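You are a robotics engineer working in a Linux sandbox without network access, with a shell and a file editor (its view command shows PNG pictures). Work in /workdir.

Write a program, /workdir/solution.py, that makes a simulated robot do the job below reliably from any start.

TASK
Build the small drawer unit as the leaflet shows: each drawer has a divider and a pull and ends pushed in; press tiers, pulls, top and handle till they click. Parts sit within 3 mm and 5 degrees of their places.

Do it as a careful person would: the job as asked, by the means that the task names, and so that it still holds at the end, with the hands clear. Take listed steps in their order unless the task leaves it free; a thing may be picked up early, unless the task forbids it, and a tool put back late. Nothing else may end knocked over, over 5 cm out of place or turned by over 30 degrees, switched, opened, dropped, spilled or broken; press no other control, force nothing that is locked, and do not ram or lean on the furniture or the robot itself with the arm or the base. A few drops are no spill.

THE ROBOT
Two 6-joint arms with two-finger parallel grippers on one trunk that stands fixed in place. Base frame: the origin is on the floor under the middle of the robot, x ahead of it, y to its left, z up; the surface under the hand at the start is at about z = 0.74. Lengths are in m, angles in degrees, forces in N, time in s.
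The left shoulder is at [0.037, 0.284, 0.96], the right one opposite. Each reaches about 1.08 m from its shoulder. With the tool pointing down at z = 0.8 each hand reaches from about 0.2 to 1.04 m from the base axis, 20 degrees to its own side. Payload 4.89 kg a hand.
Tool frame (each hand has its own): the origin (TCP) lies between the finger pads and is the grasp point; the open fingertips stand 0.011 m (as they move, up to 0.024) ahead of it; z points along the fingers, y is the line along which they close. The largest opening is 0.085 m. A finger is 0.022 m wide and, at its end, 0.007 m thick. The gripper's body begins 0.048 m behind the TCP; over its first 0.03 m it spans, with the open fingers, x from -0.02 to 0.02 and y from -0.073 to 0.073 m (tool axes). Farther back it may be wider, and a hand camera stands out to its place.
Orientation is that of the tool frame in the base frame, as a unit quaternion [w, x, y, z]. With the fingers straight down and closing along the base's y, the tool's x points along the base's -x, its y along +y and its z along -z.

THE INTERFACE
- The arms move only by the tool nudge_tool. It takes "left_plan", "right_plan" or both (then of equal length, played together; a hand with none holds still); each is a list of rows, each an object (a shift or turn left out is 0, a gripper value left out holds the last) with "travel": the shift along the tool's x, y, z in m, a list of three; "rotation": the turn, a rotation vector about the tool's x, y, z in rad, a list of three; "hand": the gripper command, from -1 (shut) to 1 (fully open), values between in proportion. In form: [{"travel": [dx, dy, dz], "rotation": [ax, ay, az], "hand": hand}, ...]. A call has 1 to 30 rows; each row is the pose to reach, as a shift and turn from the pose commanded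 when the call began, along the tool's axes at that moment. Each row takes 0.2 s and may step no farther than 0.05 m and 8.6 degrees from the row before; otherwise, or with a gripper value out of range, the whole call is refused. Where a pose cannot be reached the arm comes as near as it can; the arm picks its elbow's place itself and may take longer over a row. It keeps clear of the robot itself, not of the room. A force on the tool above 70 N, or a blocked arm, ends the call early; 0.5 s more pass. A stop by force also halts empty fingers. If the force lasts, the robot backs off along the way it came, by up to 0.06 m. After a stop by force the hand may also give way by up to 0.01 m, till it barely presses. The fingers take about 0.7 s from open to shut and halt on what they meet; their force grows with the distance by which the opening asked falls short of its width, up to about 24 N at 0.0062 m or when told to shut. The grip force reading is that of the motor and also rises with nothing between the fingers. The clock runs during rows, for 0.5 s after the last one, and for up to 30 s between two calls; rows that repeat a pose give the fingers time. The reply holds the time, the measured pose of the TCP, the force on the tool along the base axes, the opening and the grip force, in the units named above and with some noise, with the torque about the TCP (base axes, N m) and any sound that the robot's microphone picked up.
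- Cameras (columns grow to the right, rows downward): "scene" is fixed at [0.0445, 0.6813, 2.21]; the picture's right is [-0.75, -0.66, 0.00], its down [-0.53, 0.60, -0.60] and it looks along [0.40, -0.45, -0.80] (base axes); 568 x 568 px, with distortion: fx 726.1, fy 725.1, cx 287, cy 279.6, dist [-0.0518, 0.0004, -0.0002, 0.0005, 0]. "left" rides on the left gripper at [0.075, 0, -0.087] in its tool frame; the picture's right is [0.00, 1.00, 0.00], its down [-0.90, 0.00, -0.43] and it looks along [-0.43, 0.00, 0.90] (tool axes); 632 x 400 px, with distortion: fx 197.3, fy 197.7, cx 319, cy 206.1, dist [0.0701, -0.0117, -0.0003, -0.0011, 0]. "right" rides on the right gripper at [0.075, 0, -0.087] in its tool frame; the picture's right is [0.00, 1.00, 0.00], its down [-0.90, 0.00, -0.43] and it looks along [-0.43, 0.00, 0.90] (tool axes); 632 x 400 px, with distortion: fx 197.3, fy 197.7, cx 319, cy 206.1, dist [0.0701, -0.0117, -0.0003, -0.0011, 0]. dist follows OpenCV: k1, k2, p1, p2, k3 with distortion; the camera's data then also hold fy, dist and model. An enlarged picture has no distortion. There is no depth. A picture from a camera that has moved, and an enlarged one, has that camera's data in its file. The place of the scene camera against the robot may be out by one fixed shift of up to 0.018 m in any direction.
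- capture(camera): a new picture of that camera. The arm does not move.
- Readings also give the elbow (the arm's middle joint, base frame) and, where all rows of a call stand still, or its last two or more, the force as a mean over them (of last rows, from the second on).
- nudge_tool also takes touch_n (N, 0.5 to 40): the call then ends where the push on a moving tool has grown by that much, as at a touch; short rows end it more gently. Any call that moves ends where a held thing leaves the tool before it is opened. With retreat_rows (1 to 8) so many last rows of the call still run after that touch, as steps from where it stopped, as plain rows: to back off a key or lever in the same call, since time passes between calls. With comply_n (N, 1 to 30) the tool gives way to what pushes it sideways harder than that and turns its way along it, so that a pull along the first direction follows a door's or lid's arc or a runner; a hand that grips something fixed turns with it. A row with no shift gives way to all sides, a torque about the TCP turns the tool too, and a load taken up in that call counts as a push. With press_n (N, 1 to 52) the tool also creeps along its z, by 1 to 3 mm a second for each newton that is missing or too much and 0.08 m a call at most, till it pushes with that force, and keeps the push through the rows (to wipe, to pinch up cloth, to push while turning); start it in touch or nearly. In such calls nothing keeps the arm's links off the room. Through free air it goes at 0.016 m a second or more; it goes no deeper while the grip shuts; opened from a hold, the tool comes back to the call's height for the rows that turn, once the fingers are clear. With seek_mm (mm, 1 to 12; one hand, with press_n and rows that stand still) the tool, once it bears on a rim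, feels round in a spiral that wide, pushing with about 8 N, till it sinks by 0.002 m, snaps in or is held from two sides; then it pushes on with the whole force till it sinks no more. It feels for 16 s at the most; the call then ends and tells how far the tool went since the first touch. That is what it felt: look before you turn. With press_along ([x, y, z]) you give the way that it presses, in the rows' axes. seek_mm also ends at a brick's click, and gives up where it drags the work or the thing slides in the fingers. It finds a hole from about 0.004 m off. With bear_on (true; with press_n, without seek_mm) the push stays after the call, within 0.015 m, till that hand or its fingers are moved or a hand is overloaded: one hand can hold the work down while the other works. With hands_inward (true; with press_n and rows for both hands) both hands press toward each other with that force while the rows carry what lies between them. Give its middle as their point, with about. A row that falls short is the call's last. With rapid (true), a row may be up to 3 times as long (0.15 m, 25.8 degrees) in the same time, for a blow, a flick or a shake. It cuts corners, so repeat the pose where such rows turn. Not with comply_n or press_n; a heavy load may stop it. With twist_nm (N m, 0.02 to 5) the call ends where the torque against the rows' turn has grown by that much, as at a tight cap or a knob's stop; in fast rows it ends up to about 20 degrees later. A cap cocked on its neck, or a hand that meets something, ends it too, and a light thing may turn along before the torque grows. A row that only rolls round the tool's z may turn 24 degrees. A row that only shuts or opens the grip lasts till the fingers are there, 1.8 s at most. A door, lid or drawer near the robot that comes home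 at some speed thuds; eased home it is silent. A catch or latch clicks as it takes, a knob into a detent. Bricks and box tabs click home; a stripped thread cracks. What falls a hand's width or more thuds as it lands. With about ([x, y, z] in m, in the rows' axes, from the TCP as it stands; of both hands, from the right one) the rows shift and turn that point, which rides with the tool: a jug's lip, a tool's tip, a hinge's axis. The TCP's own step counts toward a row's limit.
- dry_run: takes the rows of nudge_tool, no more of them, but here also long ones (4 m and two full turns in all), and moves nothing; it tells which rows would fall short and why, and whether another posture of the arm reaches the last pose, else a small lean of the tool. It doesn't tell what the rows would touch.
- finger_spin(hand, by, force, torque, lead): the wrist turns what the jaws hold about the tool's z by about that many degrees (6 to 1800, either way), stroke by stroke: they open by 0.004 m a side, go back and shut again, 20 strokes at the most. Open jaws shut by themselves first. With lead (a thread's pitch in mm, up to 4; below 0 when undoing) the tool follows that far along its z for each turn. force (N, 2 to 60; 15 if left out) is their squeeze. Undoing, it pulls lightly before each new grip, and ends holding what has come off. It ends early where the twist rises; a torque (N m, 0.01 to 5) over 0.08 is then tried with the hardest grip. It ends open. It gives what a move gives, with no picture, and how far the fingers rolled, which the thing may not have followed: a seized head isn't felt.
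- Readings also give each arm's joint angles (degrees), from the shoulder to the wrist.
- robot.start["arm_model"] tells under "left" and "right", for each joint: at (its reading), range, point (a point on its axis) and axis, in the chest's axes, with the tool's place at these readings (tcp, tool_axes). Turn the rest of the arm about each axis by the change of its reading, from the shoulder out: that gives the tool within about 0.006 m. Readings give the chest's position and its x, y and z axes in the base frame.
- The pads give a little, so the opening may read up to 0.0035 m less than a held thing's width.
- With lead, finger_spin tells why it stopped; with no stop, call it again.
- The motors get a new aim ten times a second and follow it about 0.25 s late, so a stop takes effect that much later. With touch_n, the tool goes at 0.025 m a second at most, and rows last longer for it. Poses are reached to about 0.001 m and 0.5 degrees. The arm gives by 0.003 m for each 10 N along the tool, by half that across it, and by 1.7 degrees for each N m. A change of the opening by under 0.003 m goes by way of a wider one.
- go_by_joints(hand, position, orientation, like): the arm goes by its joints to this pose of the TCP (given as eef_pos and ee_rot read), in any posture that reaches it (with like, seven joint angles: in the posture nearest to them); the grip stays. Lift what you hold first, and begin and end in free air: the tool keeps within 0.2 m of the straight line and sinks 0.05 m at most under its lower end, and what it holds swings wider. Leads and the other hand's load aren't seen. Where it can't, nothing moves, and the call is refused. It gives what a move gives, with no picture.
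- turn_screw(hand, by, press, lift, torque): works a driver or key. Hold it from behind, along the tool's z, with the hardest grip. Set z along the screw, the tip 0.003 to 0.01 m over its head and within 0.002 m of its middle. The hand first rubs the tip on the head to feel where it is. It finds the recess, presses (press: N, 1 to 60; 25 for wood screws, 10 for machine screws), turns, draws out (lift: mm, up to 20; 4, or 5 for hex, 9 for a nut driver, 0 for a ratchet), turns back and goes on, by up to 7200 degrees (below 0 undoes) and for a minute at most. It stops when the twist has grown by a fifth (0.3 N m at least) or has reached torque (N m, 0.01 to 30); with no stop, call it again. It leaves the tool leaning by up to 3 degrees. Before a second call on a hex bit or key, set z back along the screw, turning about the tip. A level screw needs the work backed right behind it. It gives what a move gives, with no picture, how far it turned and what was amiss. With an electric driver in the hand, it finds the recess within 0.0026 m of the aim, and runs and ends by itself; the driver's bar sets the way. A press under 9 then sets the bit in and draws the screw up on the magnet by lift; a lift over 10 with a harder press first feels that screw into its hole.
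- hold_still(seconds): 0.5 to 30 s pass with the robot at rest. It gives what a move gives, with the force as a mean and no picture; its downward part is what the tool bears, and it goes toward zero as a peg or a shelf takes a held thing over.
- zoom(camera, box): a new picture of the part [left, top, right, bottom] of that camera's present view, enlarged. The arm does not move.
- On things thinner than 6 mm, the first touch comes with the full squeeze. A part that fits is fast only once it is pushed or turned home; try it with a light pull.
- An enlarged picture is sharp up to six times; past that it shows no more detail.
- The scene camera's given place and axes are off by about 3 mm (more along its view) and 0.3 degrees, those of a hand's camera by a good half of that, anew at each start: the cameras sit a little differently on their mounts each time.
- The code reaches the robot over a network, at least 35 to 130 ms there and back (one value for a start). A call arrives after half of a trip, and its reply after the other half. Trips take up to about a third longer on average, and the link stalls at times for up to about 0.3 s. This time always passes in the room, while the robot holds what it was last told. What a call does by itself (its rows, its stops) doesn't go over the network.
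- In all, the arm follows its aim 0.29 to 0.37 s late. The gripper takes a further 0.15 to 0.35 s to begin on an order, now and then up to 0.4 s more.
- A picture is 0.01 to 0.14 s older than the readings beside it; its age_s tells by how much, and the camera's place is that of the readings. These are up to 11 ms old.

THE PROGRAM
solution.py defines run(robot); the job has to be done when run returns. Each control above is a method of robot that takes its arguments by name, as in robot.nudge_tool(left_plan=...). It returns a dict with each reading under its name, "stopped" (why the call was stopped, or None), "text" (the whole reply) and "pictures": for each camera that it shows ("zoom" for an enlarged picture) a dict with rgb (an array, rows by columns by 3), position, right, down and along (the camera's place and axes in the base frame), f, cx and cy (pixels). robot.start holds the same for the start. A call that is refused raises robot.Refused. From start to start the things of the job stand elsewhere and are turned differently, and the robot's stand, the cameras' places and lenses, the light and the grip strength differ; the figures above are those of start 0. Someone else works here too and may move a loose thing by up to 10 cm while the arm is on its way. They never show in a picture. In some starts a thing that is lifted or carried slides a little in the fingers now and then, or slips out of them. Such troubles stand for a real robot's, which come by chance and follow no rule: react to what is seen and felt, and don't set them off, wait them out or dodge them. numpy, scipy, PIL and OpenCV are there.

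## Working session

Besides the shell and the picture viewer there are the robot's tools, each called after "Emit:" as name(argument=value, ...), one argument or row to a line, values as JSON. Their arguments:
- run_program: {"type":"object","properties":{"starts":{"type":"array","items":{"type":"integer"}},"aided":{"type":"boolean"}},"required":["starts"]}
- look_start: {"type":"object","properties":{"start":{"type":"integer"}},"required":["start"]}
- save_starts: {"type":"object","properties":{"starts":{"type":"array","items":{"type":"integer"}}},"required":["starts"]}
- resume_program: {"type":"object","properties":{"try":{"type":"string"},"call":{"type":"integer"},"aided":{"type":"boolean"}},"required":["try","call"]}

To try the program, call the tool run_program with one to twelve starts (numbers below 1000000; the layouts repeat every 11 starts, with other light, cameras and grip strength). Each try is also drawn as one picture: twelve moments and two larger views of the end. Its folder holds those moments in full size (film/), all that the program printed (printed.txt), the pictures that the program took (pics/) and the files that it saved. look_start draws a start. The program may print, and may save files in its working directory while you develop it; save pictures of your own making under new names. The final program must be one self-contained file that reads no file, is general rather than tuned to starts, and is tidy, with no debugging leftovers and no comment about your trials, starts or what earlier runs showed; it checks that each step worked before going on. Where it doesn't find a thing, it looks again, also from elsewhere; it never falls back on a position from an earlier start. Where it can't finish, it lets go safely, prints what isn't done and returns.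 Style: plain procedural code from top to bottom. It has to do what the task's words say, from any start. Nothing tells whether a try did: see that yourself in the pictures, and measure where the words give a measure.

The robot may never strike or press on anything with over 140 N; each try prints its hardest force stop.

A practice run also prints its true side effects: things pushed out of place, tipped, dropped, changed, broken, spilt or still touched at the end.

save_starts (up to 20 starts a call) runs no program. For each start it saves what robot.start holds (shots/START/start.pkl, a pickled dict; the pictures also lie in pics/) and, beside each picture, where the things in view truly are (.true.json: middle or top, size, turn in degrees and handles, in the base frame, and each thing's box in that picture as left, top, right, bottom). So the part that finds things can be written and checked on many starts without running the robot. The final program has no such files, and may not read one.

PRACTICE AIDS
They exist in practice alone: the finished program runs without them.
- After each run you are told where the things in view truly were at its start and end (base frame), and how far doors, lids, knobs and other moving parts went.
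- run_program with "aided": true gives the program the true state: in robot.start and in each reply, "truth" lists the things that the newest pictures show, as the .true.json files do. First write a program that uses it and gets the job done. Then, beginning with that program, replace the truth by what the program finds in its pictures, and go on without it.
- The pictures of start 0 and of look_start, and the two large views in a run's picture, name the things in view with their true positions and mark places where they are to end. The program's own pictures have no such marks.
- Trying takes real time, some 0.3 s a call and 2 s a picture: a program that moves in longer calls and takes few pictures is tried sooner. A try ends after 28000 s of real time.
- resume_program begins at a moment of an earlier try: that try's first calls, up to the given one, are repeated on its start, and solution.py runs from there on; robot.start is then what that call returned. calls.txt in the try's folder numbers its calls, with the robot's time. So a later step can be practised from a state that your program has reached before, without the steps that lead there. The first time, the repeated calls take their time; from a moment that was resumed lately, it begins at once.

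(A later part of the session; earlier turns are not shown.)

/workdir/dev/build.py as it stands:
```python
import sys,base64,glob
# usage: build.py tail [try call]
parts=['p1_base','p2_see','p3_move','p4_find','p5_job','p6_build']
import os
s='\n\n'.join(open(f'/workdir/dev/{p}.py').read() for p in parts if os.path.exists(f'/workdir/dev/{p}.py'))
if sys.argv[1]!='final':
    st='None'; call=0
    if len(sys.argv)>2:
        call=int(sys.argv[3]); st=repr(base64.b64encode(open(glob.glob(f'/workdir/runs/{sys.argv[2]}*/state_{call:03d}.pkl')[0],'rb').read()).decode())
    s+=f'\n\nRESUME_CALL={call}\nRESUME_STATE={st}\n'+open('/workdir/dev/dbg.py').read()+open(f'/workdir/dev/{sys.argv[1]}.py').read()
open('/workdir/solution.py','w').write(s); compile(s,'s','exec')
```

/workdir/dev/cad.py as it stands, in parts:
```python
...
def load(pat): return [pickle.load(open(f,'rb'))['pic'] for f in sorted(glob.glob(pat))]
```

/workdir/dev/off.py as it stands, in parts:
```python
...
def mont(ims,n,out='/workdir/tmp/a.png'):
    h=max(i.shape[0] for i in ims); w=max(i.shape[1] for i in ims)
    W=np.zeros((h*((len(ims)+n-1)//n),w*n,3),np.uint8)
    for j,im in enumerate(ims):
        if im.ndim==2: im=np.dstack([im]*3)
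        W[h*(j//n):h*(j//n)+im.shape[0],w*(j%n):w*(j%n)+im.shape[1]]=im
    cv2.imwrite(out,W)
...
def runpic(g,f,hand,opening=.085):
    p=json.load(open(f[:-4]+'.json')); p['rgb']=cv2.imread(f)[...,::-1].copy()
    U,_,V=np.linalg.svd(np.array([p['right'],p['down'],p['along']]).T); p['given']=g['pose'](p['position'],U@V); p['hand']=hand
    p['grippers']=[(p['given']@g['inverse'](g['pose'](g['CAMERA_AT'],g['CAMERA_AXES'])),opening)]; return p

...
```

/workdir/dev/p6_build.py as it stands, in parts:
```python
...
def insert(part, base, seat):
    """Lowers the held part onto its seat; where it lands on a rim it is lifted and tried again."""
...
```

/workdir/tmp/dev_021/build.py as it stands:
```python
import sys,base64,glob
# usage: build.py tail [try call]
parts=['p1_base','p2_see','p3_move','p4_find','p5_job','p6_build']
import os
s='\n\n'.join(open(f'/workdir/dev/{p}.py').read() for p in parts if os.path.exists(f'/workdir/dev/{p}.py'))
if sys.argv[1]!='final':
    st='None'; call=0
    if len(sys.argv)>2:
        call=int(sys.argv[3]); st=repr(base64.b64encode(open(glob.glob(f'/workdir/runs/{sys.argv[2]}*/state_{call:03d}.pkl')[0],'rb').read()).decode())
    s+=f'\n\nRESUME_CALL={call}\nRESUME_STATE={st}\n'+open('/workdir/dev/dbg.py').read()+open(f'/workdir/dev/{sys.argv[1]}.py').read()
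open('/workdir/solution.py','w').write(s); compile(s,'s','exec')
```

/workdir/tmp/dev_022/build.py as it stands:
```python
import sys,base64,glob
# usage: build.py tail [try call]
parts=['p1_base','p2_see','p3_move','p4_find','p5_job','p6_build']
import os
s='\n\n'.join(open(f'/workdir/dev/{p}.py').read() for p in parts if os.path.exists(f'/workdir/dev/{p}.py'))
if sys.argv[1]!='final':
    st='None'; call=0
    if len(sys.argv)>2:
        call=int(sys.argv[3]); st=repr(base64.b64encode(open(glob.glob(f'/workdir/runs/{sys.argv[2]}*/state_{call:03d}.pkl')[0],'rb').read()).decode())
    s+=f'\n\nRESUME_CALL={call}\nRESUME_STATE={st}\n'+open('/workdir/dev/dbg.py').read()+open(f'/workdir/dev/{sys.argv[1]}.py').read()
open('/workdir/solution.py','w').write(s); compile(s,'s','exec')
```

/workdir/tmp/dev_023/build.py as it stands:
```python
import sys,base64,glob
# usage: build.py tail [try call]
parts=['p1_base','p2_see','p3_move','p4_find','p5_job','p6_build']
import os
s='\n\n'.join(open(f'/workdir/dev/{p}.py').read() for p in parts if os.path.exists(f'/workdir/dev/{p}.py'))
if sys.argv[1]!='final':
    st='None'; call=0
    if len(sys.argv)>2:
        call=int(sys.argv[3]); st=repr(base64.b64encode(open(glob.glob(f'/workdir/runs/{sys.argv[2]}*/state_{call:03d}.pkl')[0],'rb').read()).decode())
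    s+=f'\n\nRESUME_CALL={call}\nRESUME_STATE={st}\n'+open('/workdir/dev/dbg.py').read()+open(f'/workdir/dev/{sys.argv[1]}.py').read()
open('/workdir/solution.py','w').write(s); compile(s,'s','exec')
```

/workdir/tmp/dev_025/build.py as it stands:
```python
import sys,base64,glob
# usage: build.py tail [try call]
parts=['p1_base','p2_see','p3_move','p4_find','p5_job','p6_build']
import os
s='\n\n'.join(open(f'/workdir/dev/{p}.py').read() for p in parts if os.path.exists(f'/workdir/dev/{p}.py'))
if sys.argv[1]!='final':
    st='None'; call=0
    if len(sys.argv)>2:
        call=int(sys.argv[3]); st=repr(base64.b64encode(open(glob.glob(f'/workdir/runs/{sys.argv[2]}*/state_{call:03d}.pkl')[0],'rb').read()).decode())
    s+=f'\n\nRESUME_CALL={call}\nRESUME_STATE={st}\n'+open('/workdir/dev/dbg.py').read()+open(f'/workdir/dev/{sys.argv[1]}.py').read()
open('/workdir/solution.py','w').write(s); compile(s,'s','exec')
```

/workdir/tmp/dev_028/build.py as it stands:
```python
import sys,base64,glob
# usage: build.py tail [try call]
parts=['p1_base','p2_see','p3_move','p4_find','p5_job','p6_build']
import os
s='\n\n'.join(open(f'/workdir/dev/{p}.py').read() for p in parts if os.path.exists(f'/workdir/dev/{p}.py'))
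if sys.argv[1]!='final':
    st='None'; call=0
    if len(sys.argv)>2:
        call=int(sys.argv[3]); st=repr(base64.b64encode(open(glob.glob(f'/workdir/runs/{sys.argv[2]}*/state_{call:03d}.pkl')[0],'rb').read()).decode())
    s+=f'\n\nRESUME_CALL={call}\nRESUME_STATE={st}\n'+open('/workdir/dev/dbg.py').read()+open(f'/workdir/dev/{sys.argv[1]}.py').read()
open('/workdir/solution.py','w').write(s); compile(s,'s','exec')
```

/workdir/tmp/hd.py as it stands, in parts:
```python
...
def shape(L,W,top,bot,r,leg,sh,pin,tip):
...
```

Emit:
run_program(
  starts=[54,55,56,57,58,59,60,61,62,63,64,65],
)

```text
start 54: the program ran to its end; ended at 604 s after 310 calls; force stops 0; side effects: none; picture: runs/034_start54/film.png
truly, at the start (base frame, m): grey tier middle [0.866, -0.099, 0.765], turned -98.0 degrees; frosted drawer middle [0.69, -0.252, 0.758], turned -84.0 degrees; drawer divider middle [0.83, 0.212, 0.761], turned -95.0 degrees; frosted drawer middle [0.745, -0.392, 0.758], turned -168.0 degrees; drawer divider middle [0.865, 0.209, 0.761], turned -95.0 degrees; frosted drawer middle [0.903, -0.292, 0.758], turned 147.0 degrees; drawer divider middle [0.9, 0.206, 0.761], turned -95.0 degrees; purple tier middle [0.7, 0.127, 0.765], turned 111.0 degrees; yellow tier middle [0.69, -0.045, 0.765], turned 83.0 degrees; top tray middle [0.873, 0.062, 0.748], turned -95.0 degrees; carry handle middle [0.937, 0.203, 0.767], turned -95.0 degrees; drawer pull middle [0.693, -0.16, 0.749], turned 168.0 degrees; drawer pull middle [0.93, -0.434, 0.749], turned 172.0 degrees; drawer pull middle [1.024, -0.472, 0.749], turned -156.0 degrees; boxwood sprig middle [0.667, 0.387, 0.771], turned -90.0 degrees; boxwood sprig middle [0.721, 0.387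, 0.771], turned -90.0 degrees
truly, at the end (base frame, m): grey tier middle [0.733, -0.045, 0.765], turned -89.0 degrees; frosted drawer middle [0.731, -0.045, 0.761], turned -89.0 degrees; drawer divider middle [0.743, -0.044, 0.761], turned -89.0 degrees; frosted drawer middle [0.731, -0.045, 0.805], turned -89.0 degrees; drawer divider middle [0.744, -0.045, 0.849], turned -89.0 degrees; frosted drawer middle [0.732, -0.045, 0.849], turned -89.0 degrees; drawer divider middle [0.743, -0.044, 0.805], turned -89.0 degrees; purple tier middle [0.733, -0.045, 0.809], turned -89.0 degrees; yellow tier middle [0.733, -0.045, 0.853], turned -89.0 degrees; top tray middle [0.733, -0.045, 0.881], turned -89.0 degrees; carry handle middle [0.733, -0.045, 0.897], turned -89.0 degrees; drawer pull middle [0.662, -0.046, 0.859], turned -90.0 degrees; drawer pull middle [0.661, -0.046, 0.77], turned -89.0 degrees; drawer pull middle [0.661, -0.046, 0.814], turned -89.0 degrees; boxwood sprig middle [0.667, 0.387, 0.771], turned -90.0 degrees; yellow grass sprig middle [0.667, 0.453, 0.771], turned -90.0 degrees
Trouble: the pull 3 is not where it was
Done.

start 55: the program ran to its end; ended at 651 s after 323 calls; force stops 0; side effects: none; picture: runs/034_start55/film.png
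truly, at the start (base frame, m): grey tier middle [0.856, -0.133, 0.765], turned 89.0 degrees; frosted drawer middle [0.709, -0.208, 0.758], turned -89.0 degrees; drawer divider middle [0.822, 0.253, 0.761], turned -94.0 degrees; frosted drawer middle [0.731, -0.409, 0.758], turned -36.0 degrees; drawer divider middle [0.857, 0.25, 0.761], turned -94.0 degrees; frosted drawer middle [0.885, -0.324, 0.758], turned 175.0 degrees; drawer divider middle [0.892, 0.248, 0.761], turned -94.0 degrees; purple tier middle [0.699, 0.245, 0.765], turned 116.0 degrees; yellow tier middle [0.687, -0.035, 0.765], turned -18.0 degrees; top tray middle [0.879, 0.099, 0.748], turned 98.0 degrees; carry handle middle [0.929, 0.245, 0.767], turned -94.0 degrees; drawer pull middle [0.955, -0.478, 0.749], turned -18.0 degrees; drawer pull middle [0.968, -0.369, 0.749], turned -72.0 degrees; drawer pull middle [1.016, -0.222, 0.749], turned -178.0 degrees
truly, at the end (base frame, m): grey tier middle [0.752, -0.025, 0.765], turned -89.0 degrees; frosted drawer middle [0.751, -0.025, 0.761], turned -89.0 degrees; frosted drawer middle [0.75, -0.026, 0.849], turned -89.0 degrees; frosted drawer middle [0.75, -0.025, 0.805], turned -89.0 degrees; purple tier middle [0.752, -0.025, 0.809], turned -89.0 degrees; yellow tier middle [0.752, -0.025, 0.853], turned -89.0 degrees; top tray middle [0.752, -0.025, 0.881], turned 91.0 degrees; carry handle middle [0.752, -0.025, 0.897], turned -89.0 degrees; drawer pull middle [0.681, -0.026, 0.77], turned -90.0 degrees; drawer pull middle [0.68, -0.027, 0.814], turned -89.0 degrees; drawer pull middle [0.68, -0.027, 0.859], turned -89.0 degrees; boxwood sprig middle [0.667, 0.387, 0.771], turned -90.0 degrees; yellow grass sprig middle [0.667,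 0.453, 0.771], turned -90.0 degrees; boxwood sprig middle [0.721, 0.387, 0.771], turned -90.0 degrees; purple flower sprig middle [0.721, 0.453, 0.771], turned -90.0 degrees; yellow grass sprig middle [0.775, 0.387, 0.771], turned -90.0 degrees
Trouble: the left hand was stopped on its way: stopped in row 1 (left hand): the held thing left the tool; the commanded pose is now the measured one
Done.

start 56: the program ran to its end; ended at 846 s after 411 calls; force stops 0; side effects: none; picture: runs/034_start56/film.png
truly, at the start (base frame, m): grey tier middle [0.909, -0.116, 0.765], turned -79.0 degrees; frosted drawer middle [0.718, -0.18, 0.758], turned -161.0 degrees; drawer divider middle [0.855, 0.232, 0.761], turned -76.0 degrees; frosted drawer middle [0.71, -0.41, 0.758], turned 78.0 degrees; drawer divider middle [0.889, 0.24, 0.761], turned -76.0 degrees; frosted drawer middle [0.934, -0.249, 0.758], turned -87.0 degrees; drawer divider middle [0.923, 0.248, 0.761], turned -76.0 degrees; purple tier middle [0.719, 0.232, 0.765], turned -53.0 degrees; yellow tier middle [0.711, 0.025, 0.765], turned -32.0 degrees; top tray middle [0.908, 0.062, 0.748], turned 25.0 degrees; carry handle middle [0.959, 0.257, 0.767], turned -76.0 degrees; drawer pull middle [0.923, -0.394, 0.749], turned 91.0 degrees; drawer pull middle [0.863, -0.436, 0.749], turned 165.0 degrees; drawer pull middle [0.991, -0.393, 0.749], turned -9.0 degrees; boxwood sprig middle [0.667, 0.387, 0.771], turned -90.0 degrees; boxwood sprig middle [0.721, 0.387, 0.771], turned -90.0 degrees
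truly, at the end (base frame, m): grey tier middle [0.75, -0.023, 0.765], turned -90.0 degrees; frosted drawer middle [0.749, -0.023, 0.849], turned -90.0 degrees; drawer divider middle [0.761, -0.023, 0.805], turned -90.0 degrees; frosted drawer middle [0.749, -0.023, 0.805], turned -90.0 degrees; drawer divider middle [0.76, -0.023, 0.761], turned -90.0 degrees; frosted drawer middle [0.748, -0.023, 0.761], turned -90.0 degrees; drawer divider middle [0.761, -0.023, 0.849], turned -90.0 degrees; purple tier middle [0.75, -0.023, 0.809], turned -90.0 degrees; yellow tier middle [0.75, -0.023, 0.853], turned -90.0 degrees; top tray middle [0.75, -0.023, 0.881], turned 90.0 degrees; carry handle middle [0.75, -0.023, 0.897], turned -90.0 degrees; drawer pull middle [0.679, -0.023, 0.814], turned -90.0 degrees; drawer pull middle [0.678, -0.023, 0.77], turned -89.0 degrees; drawer pull middle [0.679, -0.023, 0.859], turned -90.0 degrees; boxwood sprig middle [0.667, 0.387, 0.771], turned -90.0 degrees; yellow grass sprig middle [0.667, 0.453, 0.771], turned -90.0 degrees
Trouble: the left hand was stopped on its way: stopped in row 2 (left hand): the held thing left the tool; the commanded pose is now the measured one
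Trouble: the right hand was stopped on its way: stopped in row 2 (right hand): the held thing left the tool; the commanded pose is now the measured one
Trouble: the left hand could not give way
Done.

start 57: the program ran to its end; ended at 666 s after 325 calls; force stops 0; side effects: none; picture: runs/034_start57/film.png
truly, at the start (base frame, m): grey tier middle [0.803, -0.102, 0.765], turned 172.0 degrees; frosted drawer middle [0.752, -0.294, 0.758], turned 40.0 degrees; drawer divider middle [0.868, 0.234, 0.761], turned -83.0 degrees; frosted drawer middle [0.752, -0.448, 0.758], turned -74.0 degrees; drawer divider middle [0.903, 0.238, 0.761], turned -83.0 degrees; frosted drawer middle [0.964, -0.106, 0.758], turned 113.0 degrees; drawer divider middle [0.937, 0.242, 0.761], turned -83.0 degrees; purple tier middle [0.748, 0.268, 0.765], turned -168.0 degrees; yellow tier middle [0.778, 0.097, 0.765], turned -86.0 degrees; top tray middle [0.989, 0.061, 0.748], turned -100.0 degrees; carry handle middle [0.974, 0.247, 0.767], turned -83.0 degrees; drawer pull middle [0.879, -0.226, 0.749], turned 53.0 degrees; drawer pull middle [0.96, -0.258, 0.749], turned 125.0 degrees; drawer pull middle [0.866, -0.311, 0.749], turned 149.0 degrees
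truly, at the end (base frame, m): grey tier middle [0.798, -0.043, 0.765], turned -91.0 degrees; frosted drawer middle [0.797, -0.043, 0.805], turned -91.0 degrees; frosted drawer middle [0.797, -0.042, 0.761], turned -90.0 degrees; frosted drawer middle [0.797, -0.043, 0.849], turned -91.0 degrees; drawer divider middle [0.809, -0.043, 0.849], turned -91.0 degrees; purple tier middle [0.798, -0.043, 0.809], turned -91.0 degrees; yellow tier middle [0.798, -0.043, 0.853], turned -91.0 degrees; top tray middle [0.798, -0.043, 0.881], turned -91.0 degrees; carry handle middle [0.798, -0.043, 0.897], turned -91.0 degrees; drawer pull middle [0.727, -0.042, 0.814], turned -91.0 degrees; drawer pull middle [0.727, -0.043, 0.859], turned -90.0 degrees; drawer pull middle [0.727, -0.042, 0.77], turned -90.0 degrees; boxwood sprig middle [0.717, 0.387, 0.771], turned -90.0 degrees; yellow grass sprig middle [0.717, 0.453, 0.771], turned -90.0 degrees; boxwood sprig middle [0.771, 0.387, 0.771], turned -90.0 degrees; purple flower sprig middle [0.771, 0.453, 0.771], turned -90.0 degrees
Trouble: the right hand was stopped on its way: stopped in row 13 (right hand): the held thing left the tool; the commanded pose is now the measured one
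Done.

start 58: the program ran to its end; ended at 637 s after 308 calls; force stops 0; side effects: none; picture: runs/034_start58/film.png
truly, at the start (base frame, m): grey tier middle [0.873, -0.079, 0.765], turned -99.0 degrees; frosted drawer middle [0.692, -0.123, 0.758], turned 155.0 degrees; drawer divider middle [0.822, 0.212, 0.761], turned -89.0 degrees; frosted drawer middle [0.879, -0.437, 0.758], turned 74.0 degrees; drawer divider middle [0.857, 0.213, 0.761], turned -89.0 degrees; frosted drawer middle [0.855, -0.293, 0.758], turned 87.0 degrees; drawer divider middle [0.892, 0.213, 0.761], turned -89.0 degrees; purple tier middle [0.71, 0.241, 0.765], turned 5.0 degrees; yellow tier middle [0.671, 0.056, 0.765], turned -15.0 degrees; top tray middle [0.852, 0.082, 0.748], turned 92.0 degrees; carry handle middle [0.929, 0.214, 0.767], turned -89.0 degrees; drawer pull middle [0.703, -0.417, 0.749], turned -56.0 degrees; drawer pull middle [0.726, -0.344, 0.749], turned -167.0 degrees; drawer pull middle [0.991, -0.318, 0.749], turned -114.0 degrees; boxwood sprig middle [0.667, 0.387, 0.771], turned -90.0 degrees
truly, at the end (base frame, m): grey tier middle [0.709, 0.023, 0.765], turned -91.0 degrees; frosted drawer middle [0.708, 0.023, 0.761], turned -91.0 degrees; drawer divider middle [0.72, 0.024, 0.849], turned -91.0 degrees; frosted drawer middle [0.708, 0.023, 0.849], turned -91.0 degrees; drawer divider middle [0.72, 0.024, 0.805], turned -90.0 degrees; frosted drawer middle [0.708, 0.024, 0.805], turned -90.0 degrees; drawer divider middle [0.72, 0.023, 0.761], turned -91.0 degrees; purple tier middle [0.709, 0.023, 0.809], turned -91.0 degrees; yellow tier middle [0.709, 0.023, 0.853], turned -91.0 degrees; top tray middle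 [0.709, 0.023, 0.881], turned 89.0 degrees; carry handle middle [0.709, 0.023, 0.897], turned -91.0 degrees; drawer pull middle [0.638, 0.024, 0.814], turned -91.0 degrees; drawer pull middle [0.638, 0.024, 0.77], turned -90.0 degrees; drawer pull middle [0.638, 0.024, 0.859], turned -91.0 degrees; boxwood sprig middle [0.667, 0.387, 0.771], turned -90.0 degrees; yellow grass sprig middle [0.667, 0.453, 0.771], turned -90.0 degrees
Done.

start 59: the program ran to its end; ended at 766 s after 392 calls; force stops 0; side effects: none; picture: runs/034_start59/film.png
truly, at the start (base frame, m): grey tier middle [0.915, -0.142, 0.765], turned -105.0 degrees; frosted drawer middle [0.705, -0.255, 0.758], turned -28.0 degrees; drawer divider middle [0.867, 0.235, 0.761], turned -105.0 degrees; frosted drawer middle [0.777, -0.422, 0.758], turned -6.0 degrees; drawer divider middle [0.901, 0.226, 0.761], turned -105.0 degrees; frosted drawer middle [0.916, -0.283, 0.758], turned -86.0 degrees; drawer divider middle [0.935, 0.217, 0.761], turned -105.0 degrees; purple tier middle [0.698, 0.131, 0.765], turned -22.0 degrees; yellow tier middle [0.692, -0.075, 0.765], turned 39.0 degrees; top tray middle [0.895, 0.028, 0.748], turned 173.0 degrees; carry handle middle [0.981, 0.221, 0.776], turned -136.0 degrees; drawer pull middle [1.066, -0.31, 0.749], turned -92.0 degrees; drawer pull middle [0.898, -0.396, 0.749], turned 56.0 degrees; drawer pull middle [0.664, -0.466, 0.749], turned -36.0 degrees; boxwood sprig middle [0.667, 0.387, 0.771], turned -90.0 degrees; boxwood sprig middle [0.721, 0.387, 0.771], turned -90.0 degrees
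truly, at the end (base frame, m): grey tier middle [0.752, -0.034, 0.765], turned -91.0 degrees; frosted drawer middle [0.75, -0.035, 0.805], turned -90.0 degrees; drawer divider middle [0.762, -0.034, 0.805], turned -90.0 degrees; frosted drawer middle [0.751, -0.034, 0.849], turned -91.0 degrees; drawer divider middle [0.762, -0.034, 0.761], turned -91.0 degrees; frosted drawer middle [0.75, -0.034, 0.761], turned -91.0 degrees; drawer divider middle [0.763, -0.034, 0.849], turned -91.0 degrees; purple tier middle [0.752, -0.034, 0.809], turned -91.0 degrees; yellow tier middle [0.752, -0.034, 0.853], turned -91.0 degrees; top tray middle [0.752, -0.034, 0.881], turned -91.0 degrees; carry handle middle [0.752, -0.034, 0.897], turned -91.0 degrees; drawer pull middle [0.681, -0.034, 0.814], turned -90.0 degrees; drawer pull middle [0.681, -0.033, 0.859], turned -91.0 degrees; drawer pull middle [0.681, -0.033, 0.77], turned -91.0 degrees; boxwood sprig middle [0.667, 0.387, 0.771], turned -90.0 degrees; yellow grass sprig middle [0.667, 0.453, 0.771], turned -90.0 degrees
Trouble: the grey tier met something above the table
Trouble: the pull 3 is not where it was
Trouble: the right hand was stopped on its way: stopped in row 24 (right hand): the held thing left the tool; the commanded pose is now the measured one
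Done.

start 60: the program ran to its end; ended at 729 s after 364 calls; force stops 0; side effects: none; picture: runs/034_start60/film.png
truly, at the start (base frame, m): grey tier middle [0.701, -0.099, 0.765], turned -75.0 degrees; frosted drawer middle [0.689, -0.264, 0.758], turned -91.0 degrees; drawer divider middle [0.841, 0.255, 0.761], turned -109.0 degrees; frosted drawer middle [0.73, -0.409, 0.758], turned -93.0 degrees; drawer divider middle [0.874, 0.243, 0.761], turned -109.0 degrees; frosted drawer middle [0.922, -0.136, 0.758], turned -104.0 degrees; drawer divider middle [0.907, 0.232, 0.761], turned -109.0 degrees; purple tier middle [0.702, 0.262, 0.765], turned 124.0 degrees; yellow tier middle [0.711, 0.077, 0.765], turned -88.0 degrees; top tray middle [0.917, 0.053, 0.748], turned 27.0 degrees; carry handle middle [0.942, 0.22, 0.767], turned -109.0 degrees; drawer pull middle [0.857, -0.347, 0.749], turned -113.0 degrees; drawer pull middle [0.986, -0.263, 0.749], turned 68.0 degrees; drawer pull middle [0.897, -0.283, 0.749], turned -148.0 degrees; boxwood sprig middle [0.667, 0.387, 0.771], turned -90.0 degrees; boxwood sprig middle [0.721, 0.387, 0.771], turned -90.0 degrees
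truly, at the end (base frame, m): grey tier middle [0.749, -0.062, 0.765], turned -89.0 degrees; frosted drawer middle [0.748, -0.062, 0.761], turned -89.0 degrees; drawer divider middle [0.759, -0.062, 0.849], turned -89.0 degrees; frosted drawer middle [0.748, -0.062, 0.805], turned -89.0 degrees; drawer divider middle [0.76, -0.062, 0.805], turned -89.0 degrees; frosted drawer middle [0.748, -0.062, 0.849], turned -89.0 degrees; drawer divider middle [0.76, -0.062, 0.761], turned -89.0 degrees; purple tier middle [0.749, -0.062, 0.809], turned -89.0 degrees; yellow tier middle [0.749, -0.062, 0.853], turned -89.0 degrees; top tray middle [0.749, -0.062, 0.881], turned 91.0 degrees; carry handle middle [0.749, -0.062, 0.897], turned -89.0 degrees; drawer pull middle [0.678, -0.064, 0.77], turned -89.0 degrees; drawer pull middle [0.678, -0.064, 0.859], turned -88.0 degrees; drawer pull middle [0.678, -0.063, 0.814], turned -89.0 degrees; boxwood sprig middle [0.667, 0.387, 0.771], turned -90.0 degrees; yellow grass sprig middle [0.667, 0.453, 0.771], turned -90.0 degrees
Trouble: the grey tier is not where it was
Trouble: the grey tier met something above the table
Done.

start 61: the program ran to its end; ended at 591 s after 294 calls; force stops 0; side effects: none; picture: runs/034_start61/film.png
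truly, at the start (base frame, m): grey tier middle [0.883, -0.127, 0.765], turned -99.0 degrees; frosted drawer middle [0.708, -0.289, 0.758], turned -81.0 degrees; drawer divider middle [0.838, 0.203, 0.761], turned -80.0 degrees; frosted drawer middle [0.851, -0.435, 0.758], turned 81.0 degrees; drawer divider middle [0.873, 0.209, 0.761], turned -80.0 degrees; frosted drawer middle [0.923, -0.285, 0.758], turned -93.0 degrees; drawer divider middle [0.907, 0.215, 0.761], turned -80.0 degrees; purple tier middle [0.715, 0.07, 0.765], turned 73.0 degrees; yellow tier middle [0.702, -0.115, 0.765], turned 61.0 degrees; top tray middle [0.953, 0.031, 0.748], turned -95.0 degrees; carry handle middle [0.944, 0.221, 0.767], turned -80.0 degrees; drawer pull middle [0.996, -0.368, 0.749], turned 169.0 degrees; drawer pull middle [0.722, -0.445, 0.749], turned -28.0 degrees; drawer pull middle [0.661, -0.384, 0.749], turned 141.0 degrees
truly, at the end (base frame, m): grey tier middle [0.75, 0.035, 0.765], turned -90.0 degrees; frosted drawer middle [0.749, 0.036, 0.805], turned -90.0 degrees; frosted drawer middle [0.749, 0.036, 0.849], turned -90.0 degrees; frosted drawer middle [0.748, 0.035, 0.761], turned -90.0 degrees; purple tier middle [0.75, 0.035, 0.809], turned -90.0 degrees; yellow tier middle [0.75, 0.035, 0.853], turned -90.0 degrees; top tray middle [0.75, 0.035, 0.881], turned -90.0 degrees; carry handle middle [0.75, 0.035, 0.897], turned -90.0 degrees; drawer pull middle [0.679, 0.036, 0.859], turned -90.0 degrees; drawer pull middle [0.679, 0.036, 0.814], turned -91.0 degrees; drawer pull middle [0.679, 0.035, 0.77], turned -90.0 degrees; boxwood sprig middle [0.667, 0.387, 0.771], turned -90.0 degrees; yellow grass sprig middle [0.667, 0.453, 0.771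], turned -90.0 degrees; boxwood sprig middle [0.721, 0.387, 0.771], turned -90.0 degrees; purple flower sprig middle [0.721, 0.453, 0.771], turned -90.0 degrees; yellow grass sprig middle [0.775, 0.387, 0.771], turned -90.0 degrees
Done.

start 62: the program ran to its end; ended at 580 s after 290 calls; force stops 0; side effects: none; picture: runs/034_start62/film.png
truly, at the start (base frame, m): grey tier middle [0.867, -0.141, 0.765], turned -90.0 degrees; frosted drawer middle [0.702, -0.116, 0.758], turned 92.0 degrees; drawer divider middle [0.866, 0.196, 0.761], turned -75.0 degrees; frosted drawer middle [0.699, -0.423, 0.758], turned -100.0 degrees; drawer divider middle [0.9, 0.205, 0.761], turned -75.0 degrees; frosted drawer middle [0.872, -0.3, 0.758], turned 84.0 degrees; drawer divider middle [0.934, 0.215, 0.761], turned -75.0 degrees; purple tier middle [0.709, 0.197, 0.765], turned -94.0 degrees; yellow tier middle [0.728, 0.04, 0.765], turned -86.0 degrees; top tray middle [0.908, 0.035, 0.748], turned 32.0 degrees; carry handle middle [0.969, 0.224, 0.767], turned -75.0 degrees; drawer pull middle [0.921, -0.389, 0.749], turned -170.0 degrees; drawer pull middle [0.715, -0.331, 0.749], turned -167.0 degrees; drawer pull middle [1.001, -0.217, 0.749], turned -104.0 degrees; yellow grass sprig middle [0.667, 0.453, 0.771], turned -90.0 degrees; thumb nut middle [0.667, 0.62, 0.75], turned 180.0 degrees
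truly, at the end (base frame, m): grey tier middle [0.751, 0.005, 0.765], turned -90.0 degrees; frosted drawer middle [0.749, 0.006, 0.805], turned -89.0 degrees; frosted drawer middle [0.75, 0.006, 0.761], turned -90.0 degrees; frosted drawer middle [0.749, 0.006, 0.849], turned -90.0 degrees; purple tier middle [0.751, 0.005, 0.809], turned -90.0 degrees; yellow tier middle [0.751, 0.005, 0.853], turned -90.0 degrees; top tray middle [0.751, 0.005, 0.881], turned 90.0 degrees; carry handle middle [0.751, 0.005, 0.897], turned -90.0 degrees; drawer pull middle [0.68, 0.005, 0.814], turned -90.0 degrees; drawer pull middle [0.68, 0.005, 0.77], turned -90.0 degrees; drawer pull middle [0.68, 0.006, 0.859], turned -90.0 degrees; boxwood sprig middle [0.667, 0.387, 0.771], turned -90.0 degrees; yellow grass sprig middle [0.667, 0.453, 0.771], turned -90.0 degrees; boxwood sprig middle [0.721, 0.387, 0.771], turned -90.0 degrees; purple flower sprig middle [0.721, 0.453, 0.771], turned -90.0 degrees; yellow grass sprig middle [0.775, 0.387, 0.771], turned -90.0 degrees
Done.

start 63: the program ran to its end; ended at 782 s after 386 calls; force stops 0; side effects: none; picture: runs/034_start63/film.png
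truly, at the start (base frame, m): grey tier middle [0.896, -0.17, 0.765], turned -91.0 degrees; frosted drawer middle [0.737, -0.243, 0.758], turned 80.0 degrees; drawer divider middle [0.865, 0.135, 0.761], turned -99.0 degrees; frosted drawer middle [0.713, -0.485, 0.758], turned 174.0 degrees; drawer divider middle [0.9, 0.13, 0.761], turned -99.0 degrees; frosted drawer middle [0.952, -0.324, 0.758], turned 8.0 degrees; drawer divider middle [0.934, 0.124, 0.761], turned -99.0 degrees; purple tier middle [0.742, 0.206, 0.765], turned 113.0 degrees; yellow tier middle [0.754, -0.026, 0.765], turned 80.0 degrees; top tray middle [1.015, -0.015, 0.748], turned -5.0 degrees; carry handle middle [0.971, 0.119, 0.767], turned -99.0 degrees; drawer pull middle [0.875, -0.47, 0.749], turned 69.0 degrees; drawer pull middle [0.886, -0.524, 0.749], turned -125.0 degrees; drawer pull middle [0.85, -0.368, 0.749], turned 53.0 degrees; boxwood sprig middle [0.717, 0.337, 0.771], turned -90.0 degrees; boxwood sprig middle [0.771, 0.337, 0.771], turned -90.0 degrees
truly, at the end (base frame, m): grey tier middle [0.798, 0.0, 0.765], turned -90.0 degrees; frosted drawer middle [0.797, -0.001, 0.805], turned -90.0 degrees; drawer divider middle [0.809, 0.0, 0.761], turned -90.0 degrees; frosted drawer middle [0.797, 0.0, 0.761], turned -90.0 degrees; drawer divider middle [0.809, -0.001, 0.805], turned -90.0 degrees; frosted drawer middle [0.797, 0.0, 0.849], turned -90.0 degrees; drawer divider middle [0.809, 0.0, 0.849], turned -90.0 degrees; purple tier middle [0.798, 0.0, 0.809], turned -90.0 degrees; yellow tier middle [0.798, 0.0, 0.853], turned -90.0 degrees; top tray middle [0.798, 0.0, 0.881], turned 90.0 degrees; carry handle middle [0.798, 0.0, 0.897], turned -91.0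 degrees; drawer pull middle [0.727, -0.001, 0.814], turned -90.0 degrees; drawer pull middle [0.727, 0.0, 0.77], turned -90.0 degrees; drawer pull middle [0.727, 0.0, 0.859], turned -90.0 degrees; yellow grass sprig middle [0.717, 0.403, 0.771], turned -90.0 degrees; boxwood sprig middle [0.717, 0.337, 0.771], turned -90.0 degrees
Trouble: the drawer 2 is not where it was
Trouble: the right hand was stopped on its way: stopped in row 8 (right hand): the held thing left the tool; the commanded pose is now the measured one
Trouble: the right hand was stopped on its way: stopped in row 14 (right hand): the held thing left the tool; the commanded pose is now the measured one
Done.

start 64: the program ran to its end; ended at 699 s after 349 calls; force stops 0; side effects: none; picture: runs/034_start64/film.png
truly, at the start (base frame, m): grey tier middle [0.873, -0.124, 0.765], turned -85.0 degrees; frosted drawer middle [0.668, -0.256, 0.758], turned 174.0 degrees; drawer divider middle [0.81, 0.227, 0.761], turned -79.0 degrees; frosted drawer middle [0.775, -0.413, 0.758], turned -114.0 degrees; drawer divider middle [0.844, 0.233, 0.761], turned -79.0 degrees; frosted drawer middle [0.947, -0.266, 0.758], turned -93.0 degrees; drawer divider middle [0.879, 0.24, 0.761], turned -79.0 degrees; purple tier middle [0.678, 0.179, 0.765], turned 26.0 degrees; yellow tier middle [0.688, -0.097, 0.765], turned 4.0 degrees; top tray middle [0.867, 0.05, 0.748], turned -151.0 degrees; carry handle middle [0.924, 0.238, 0.776], turned -100.0 degrees; drawer pull middle [1.123, -0.372, 0.749], turned 34.0 degrees; drawer pull middle [0.972, -0.399, 0.749], turned 47.0 degrees; drawer pull middle [0.844, -0.3, 0.749], turned -72.0 degrees; boxwood sprig middle [0.667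, 0.387, 0.771], turned -90.0 degrees; boxwood sprig middle [0.721, 0.387, 0.771], turned -90.0 degrees
truly, at the end (base frame, m): grey tier middle [0.74, -0.045, 0.765], turned -90.0 degrees; frosted drawer middle [0.738, -0.044, 0.849], turned -90.0 degrees; drawer divider middle [0.75, -0.044, 0.849], turned -90.0 degrees; frosted drawer middle [0.738, -0.045, 0.805], turned -90.0 degrees; drawer divider middle [0.75, -0.045, 0.805], turned -90.0 degrees; frosted drawer middle [0.738, -0.045, 0.761], turned -90.0 degrees; drawer divider middle [0.75, -0.044, 0.761], turned -90.0 degrees; purple tier middle [0.74, -0.045, 0.809], turned -90.0 degrees; yellow tier middle [0.74, -0.045, 0.853], turned -90.0 degrees; top tray middle [0.74, -0.045, 0.881], turned -90.0 degrees; carry handle middle [0.74, -0.045, 0.897], turned -90.0 degrees; drawer pull middle [0.669, -0.044, 0.859], turned -90.0 degrees; drawer pull middle [0.668, -0.045, 0.814], turned -90.0 degrees; drawer pull middle [0.668, -0.045, 0.77], turned -90.0 degrees; boxwood sprig middle [0.667, 0.387, 0.771], turned -90.0 degrees; yellow grass sprig middle [0.667, 0.453, 0.771], turned -90.0 degrees
Trouble: the purple tier could not be lifted
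Done.

start 65: the program ran to its end; ended at 629 s after 319 calls; force stops 0; side effects: none; picture: runs/034_start65/film.png
truly, at the start (base frame, m): grey tier middle [0.866, -0.099, 0.765], turned -98.0 degrees; frosted drawer middle [0.69, -0.252, 0.758], turned -84.0 degrees; drawer divider middle [0.83, 0.212, 0.761], turned -95.0 degrees; frosted drawer middle [0.745, -0.392, 0.758], turned -168.0 degrees; drawer divider middle [0.865, 0.209, 0.761], turned -95.0 degrees; frosted drawer middle [0.903, -0.292, 0.758], turned 147.0 degrees; drawer divider middle [0.9, 0.206, 0.761], turned -95.0 degrees; purple tier middle [0.7, 0.127, 0.765], turned 111.0 degrees; yellow tier middle [0.69, -0.045, 0.765], turned 83.0 degrees; top tray middle [0.873, 0.062, 0.748], turned -95.0 degrees; carry handle middle [0.937, 0.203, 0.767], turned -95.0 degrees; drawer pull middle [0.693, -0.16, 0.749], turned 168.0 degrees; drawer pull middle [0.93, -0.434, 0.749], turned 172.0 degrees; drawer pull middle [1.024, -0.472, 0.749], turned -156.0 degrees; boxwood sprig middle [0.667, 0.387, 0.771], turned -90.0 degrees; boxwood sprig middle [0.721, 0.387, 0.771], turned -90.0 degrees
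truly, at the end (base frame, m): grey tier middle [0.73, -0.042, 0.765], turned -90.0 degrees; frosted drawer middle [0.728, -0.042, 0.761], turned -90.0 degrees; drawer divider middle [0.74, -0.041, 0.761], turned -90.0 degrees; frosted drawer middle [0.728, -0.042, 0.805], turned -90.0 degrees; drawer divider middle [0.74, -0.041, 0.849], turned -90.0 degrees; frosted drawer middle [0.728, -0.042, 0.849], turned -90.0 degrees; drawer divider middle [0.74, -0.043, 0.805], turned -90.0 degrees; purple tier middle [0.73, -0.042, 0.809], turned -90.0 degrees; yellow tier middle [0.73, -0.042, 0.853], turned -90.0 degrees; top tray middle [0.73, -0.042, 0.881], turned -90.0 degrees; carry handle middle [0.73, -0.042, 0.897], turned -90.0 degrees; drawer pull middle [0.659, -0.042, 0.859], turned -90.0 degrees; drawer pull middle [0.658, -0.042, 0.77], turned -90.0 degrees; drawer pull middle [0.658, -0.043, 0.814], turned -90.0 degrees; boxwood sprig middle [0.667, 0.387, 0.771], turned -90.0 degrees; yellow grass sprig middle [0.667, 0.453, 0.771], turned -90.0 degrees
Trouble: the drawer 1 is not where it was
Trouble: the pull 3 is not where it was
Done.
```

```bash
cd /workdir; mkdir -p tmp/dev_034 && cp solution.py dev/p*.py tmp/dev_034/; cat tmp/v2.py; for s in 55 56 57 59 60 61 62 64; do echo $s $(ls runs/034_start$s/pics | wc -l); done; ls runs/034_start56 runs/034_start56/pics | head -30; grep -v "nudge_tool$\|zoom$" runs/034_start56/calls.txt | head
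```

```text
# montage of a run's zoom pictures between two calls: run:a:b[:every]
import sys,glob,cv2,numpy as np
sys.path.insert(0,'dev')
from off import mont
ims=[]; W=int(sys.argv[1]); n=int(sys.argv[2])
for a in sys.argv[3:]:
    d,*r=a.split(':')
    fs=sorted(glob.glob(f'runs/{d}/pics/*_zoom.png'),key=lambda f:int(f.split('/')[-1].split('_')[0]))
    for f in fs:
        c=int(f.split('/')[-1].split('_')[0])
        if (len(r)==1 and str(c) in r[0].split(',')) or (len(r)==2 and int(r[0])<=c<=int(r[1])):
            im=cv2.resize((255*(cv2.imread(f)/255.)**.7).astype(np.uint8),(W,W*400//632),interpolation=cv2.INTER_AREA); cv2.putText(im,'%s %d'%(d[-2:],c),(3,14),0,.5,(0,0,255),2); ims.append(im)
mont(ims,n); print(len(ims))
55 222
56 280
57 218
59 266
60 246
61 192
62 192
64 228
runs/034_start56:
calls.txt
film
film.png
pics
printed.txt
solution.py

runs/034_start56/pics:
000_left.json
000_left.png
000_right.json
000_right.png
000_scene.json
000_scene.png
002_zoom.json
002_zoom.png
003_zoom.json
003_zoom.png
005_zoom.json
005_zoom.png
006_zoom.json
006_zoom.png
009_zoom.json
009_zoom.png
010_zoom.json
010_zoom.png
012_zoom.json
012_zoom.png
013_zoom.json
```

View /workdir/runs/034_start56/film.png

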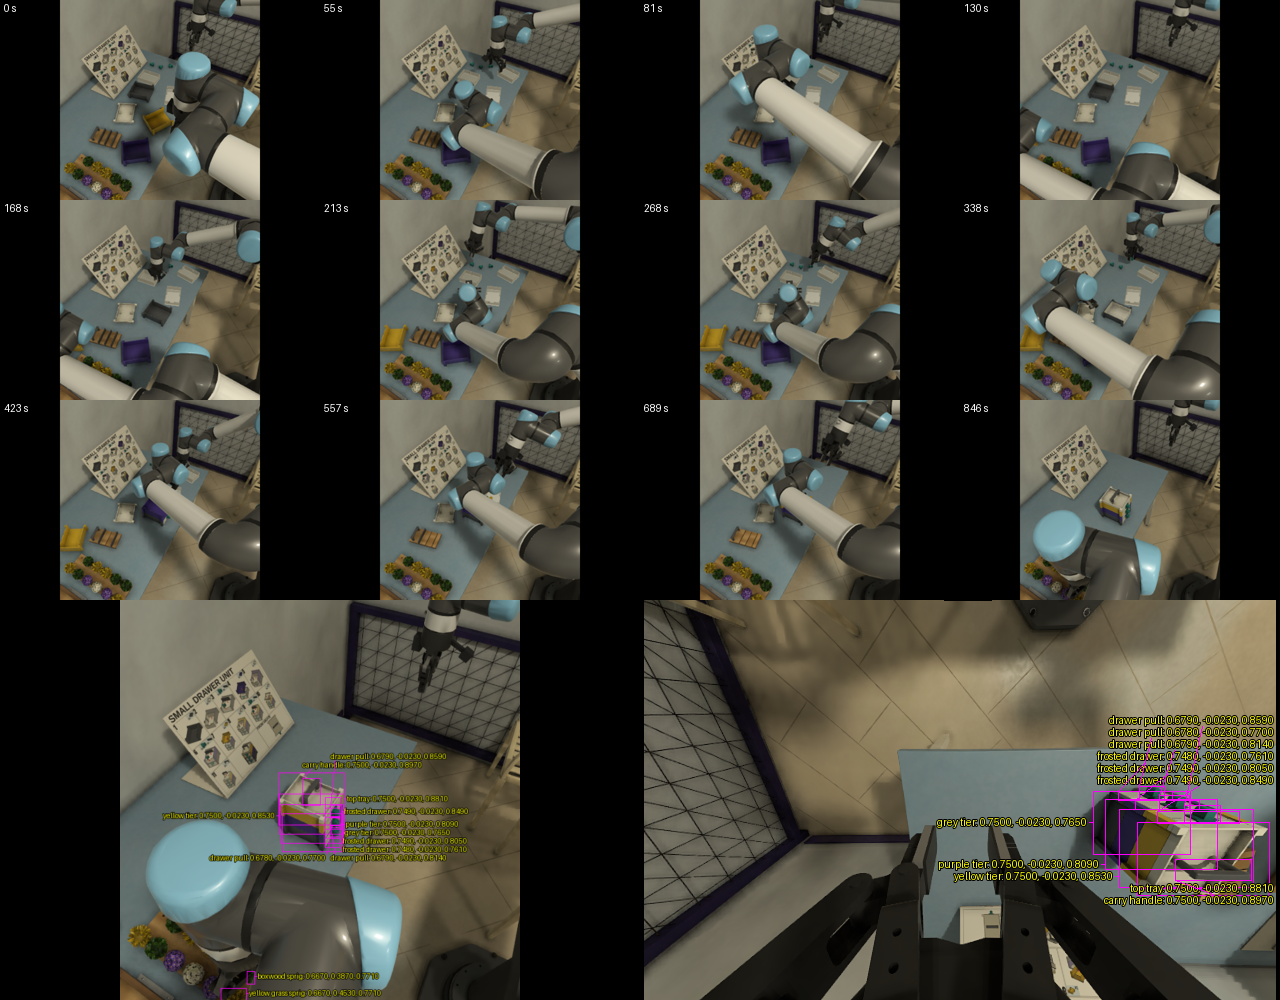

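```bash
cd /workdir && cat runs/034_start61/pics/$(ls runs/034_start61/pics | grep zoom.json | tail -1); cat > tmp/v3.py <<'E'
# montage of the pictures that look at each divider's seat last: run:x:y
import sys,glob,cv2,json,numpy as np
sys.path.insert(0,'dev')
from off import mont
ims=[]
for a in sys.argv[1:]:
    d,x,y=a.split(':'); fs=sorted(glob.glob(f'runs/{d}/pics/*_zoom.json'))
    for z in (.761,.805,.849):
        P=np.array([float(x)+.011,float(y),z]); hits=[]
        for f in fs:
            j=json.load(open(f)); v=P-np.array(j['position']); c=np.array([v@j['right'],v@j['down']])/(v@j['along'])*j['f']+(j['cx'],j['cy'])
            im=cv2.imread(f[:-4]+'png'); h,w=im.shape[:2]
            if np.hypot(*(c-(w/2,h/2)))/j['f']*(v@j['along'])<.012 and h/j['f']*(v@j['along'])<.16: hits.append((f,im))
        if hits:
            f,im=hits[-1]; im=cv2.resize((255*(im/255.)**.7).astype(np.uint8),(380,240),interpolation=cv2.INTER_AREA); cv2.putText(im,'%s z%g %s'%(d,z,f.split('/')[-1][:3]),(3,14),0,.5,(0,0,255),2)
        else: im=np.zeros((240,380,3),np.uint8)
        ims.append(im)
mont(ims,3)
E
python tmp/v3.py 034_start55:.751:-.025 034_start57:.796:-.043 034_start61:.748:.035 034_start62:.749:.005
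```

```text
{"position": [0.6763, -0.2408, 1.0436], "right": [-1.0, -0.0, -0.0043], "down": [-0.0034, 0.6368, 0.771], "along": [0.0028, 0.771, -0.6368], "f": 692.2, "cx": 470.2, "cy": 211.8, "age_s": 0.027}
```

View /workdir/tmp/a.png

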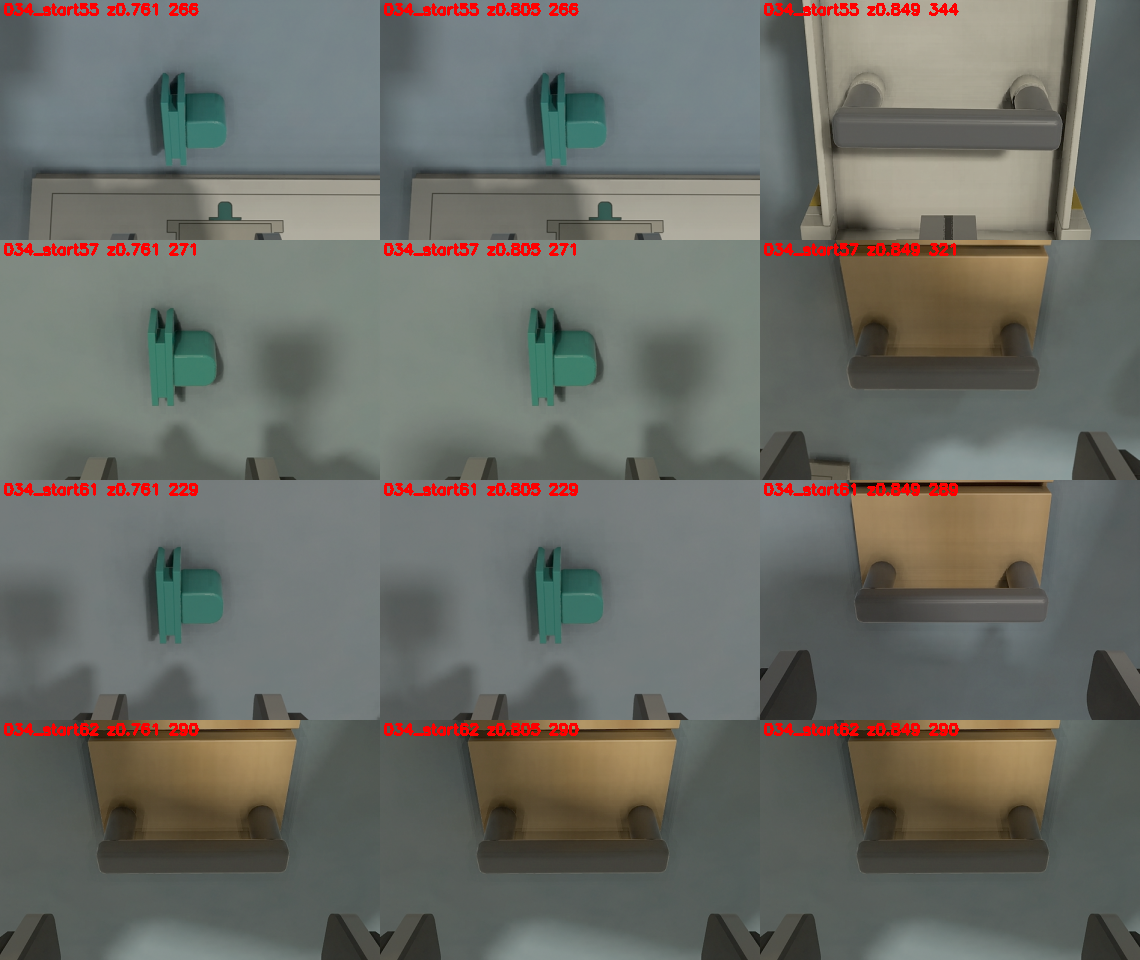

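```bash
cd /workdir && python - <<'E'
s=open('tmp/v3.py').read()
s=s.replace("if np.hypot(","if v@j['along']>.05 and np.hypot(").replace("<.012 and","<.007 and")
open('tmp/v3.py','w').write(s)
E
python tmp/v3.py 034_start55:.749:-.025 034_start57:.795:-.043 034_start61:.747:.035 034_start62:.748:.005
```

```text
(no output)
```

View /workdir/tmp/a.png

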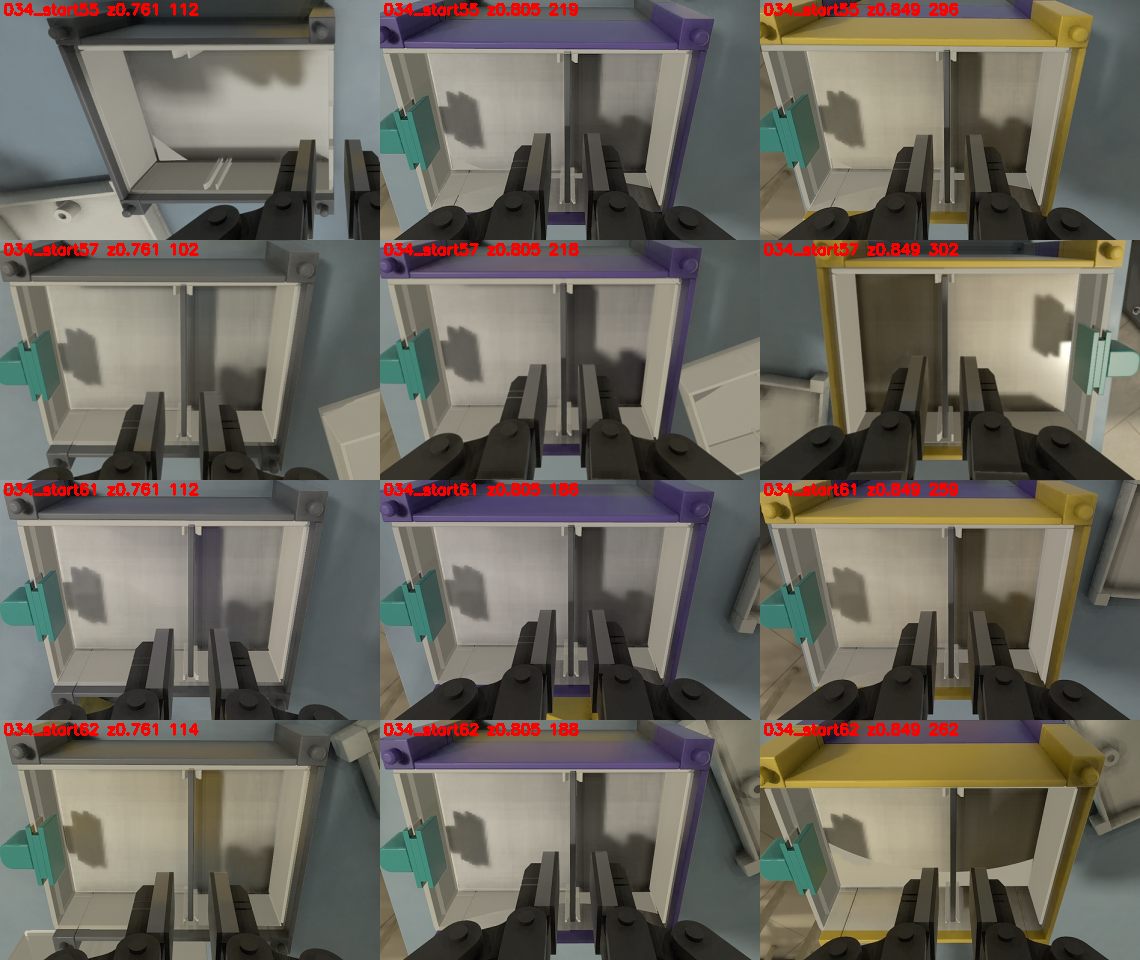

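```bash
cd /workdir && python tmp/v2.py 300 4 034_start55:133:158
```

```text
7
```

View /workdir/tmp/a.png

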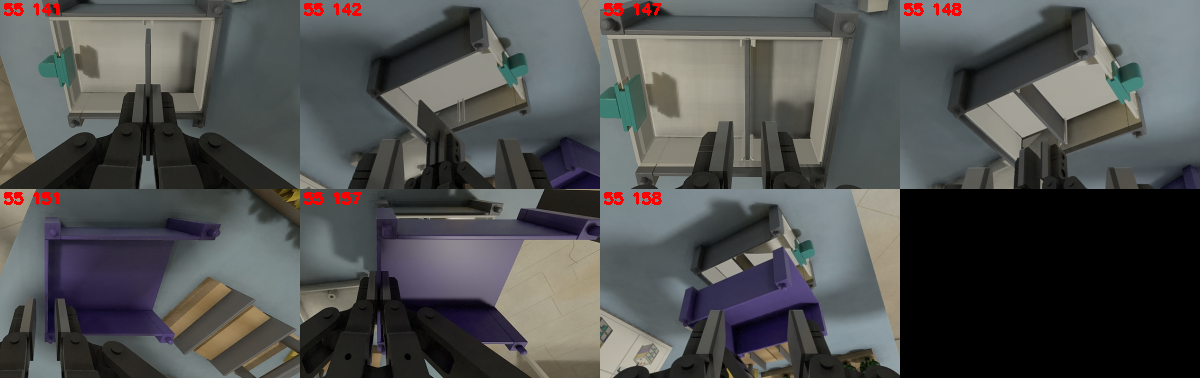

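```bash
cd /workdir && rm -rf runs/031*/pics runs/033*/pics; python dev/build.py full
```

```text
(no output)
```

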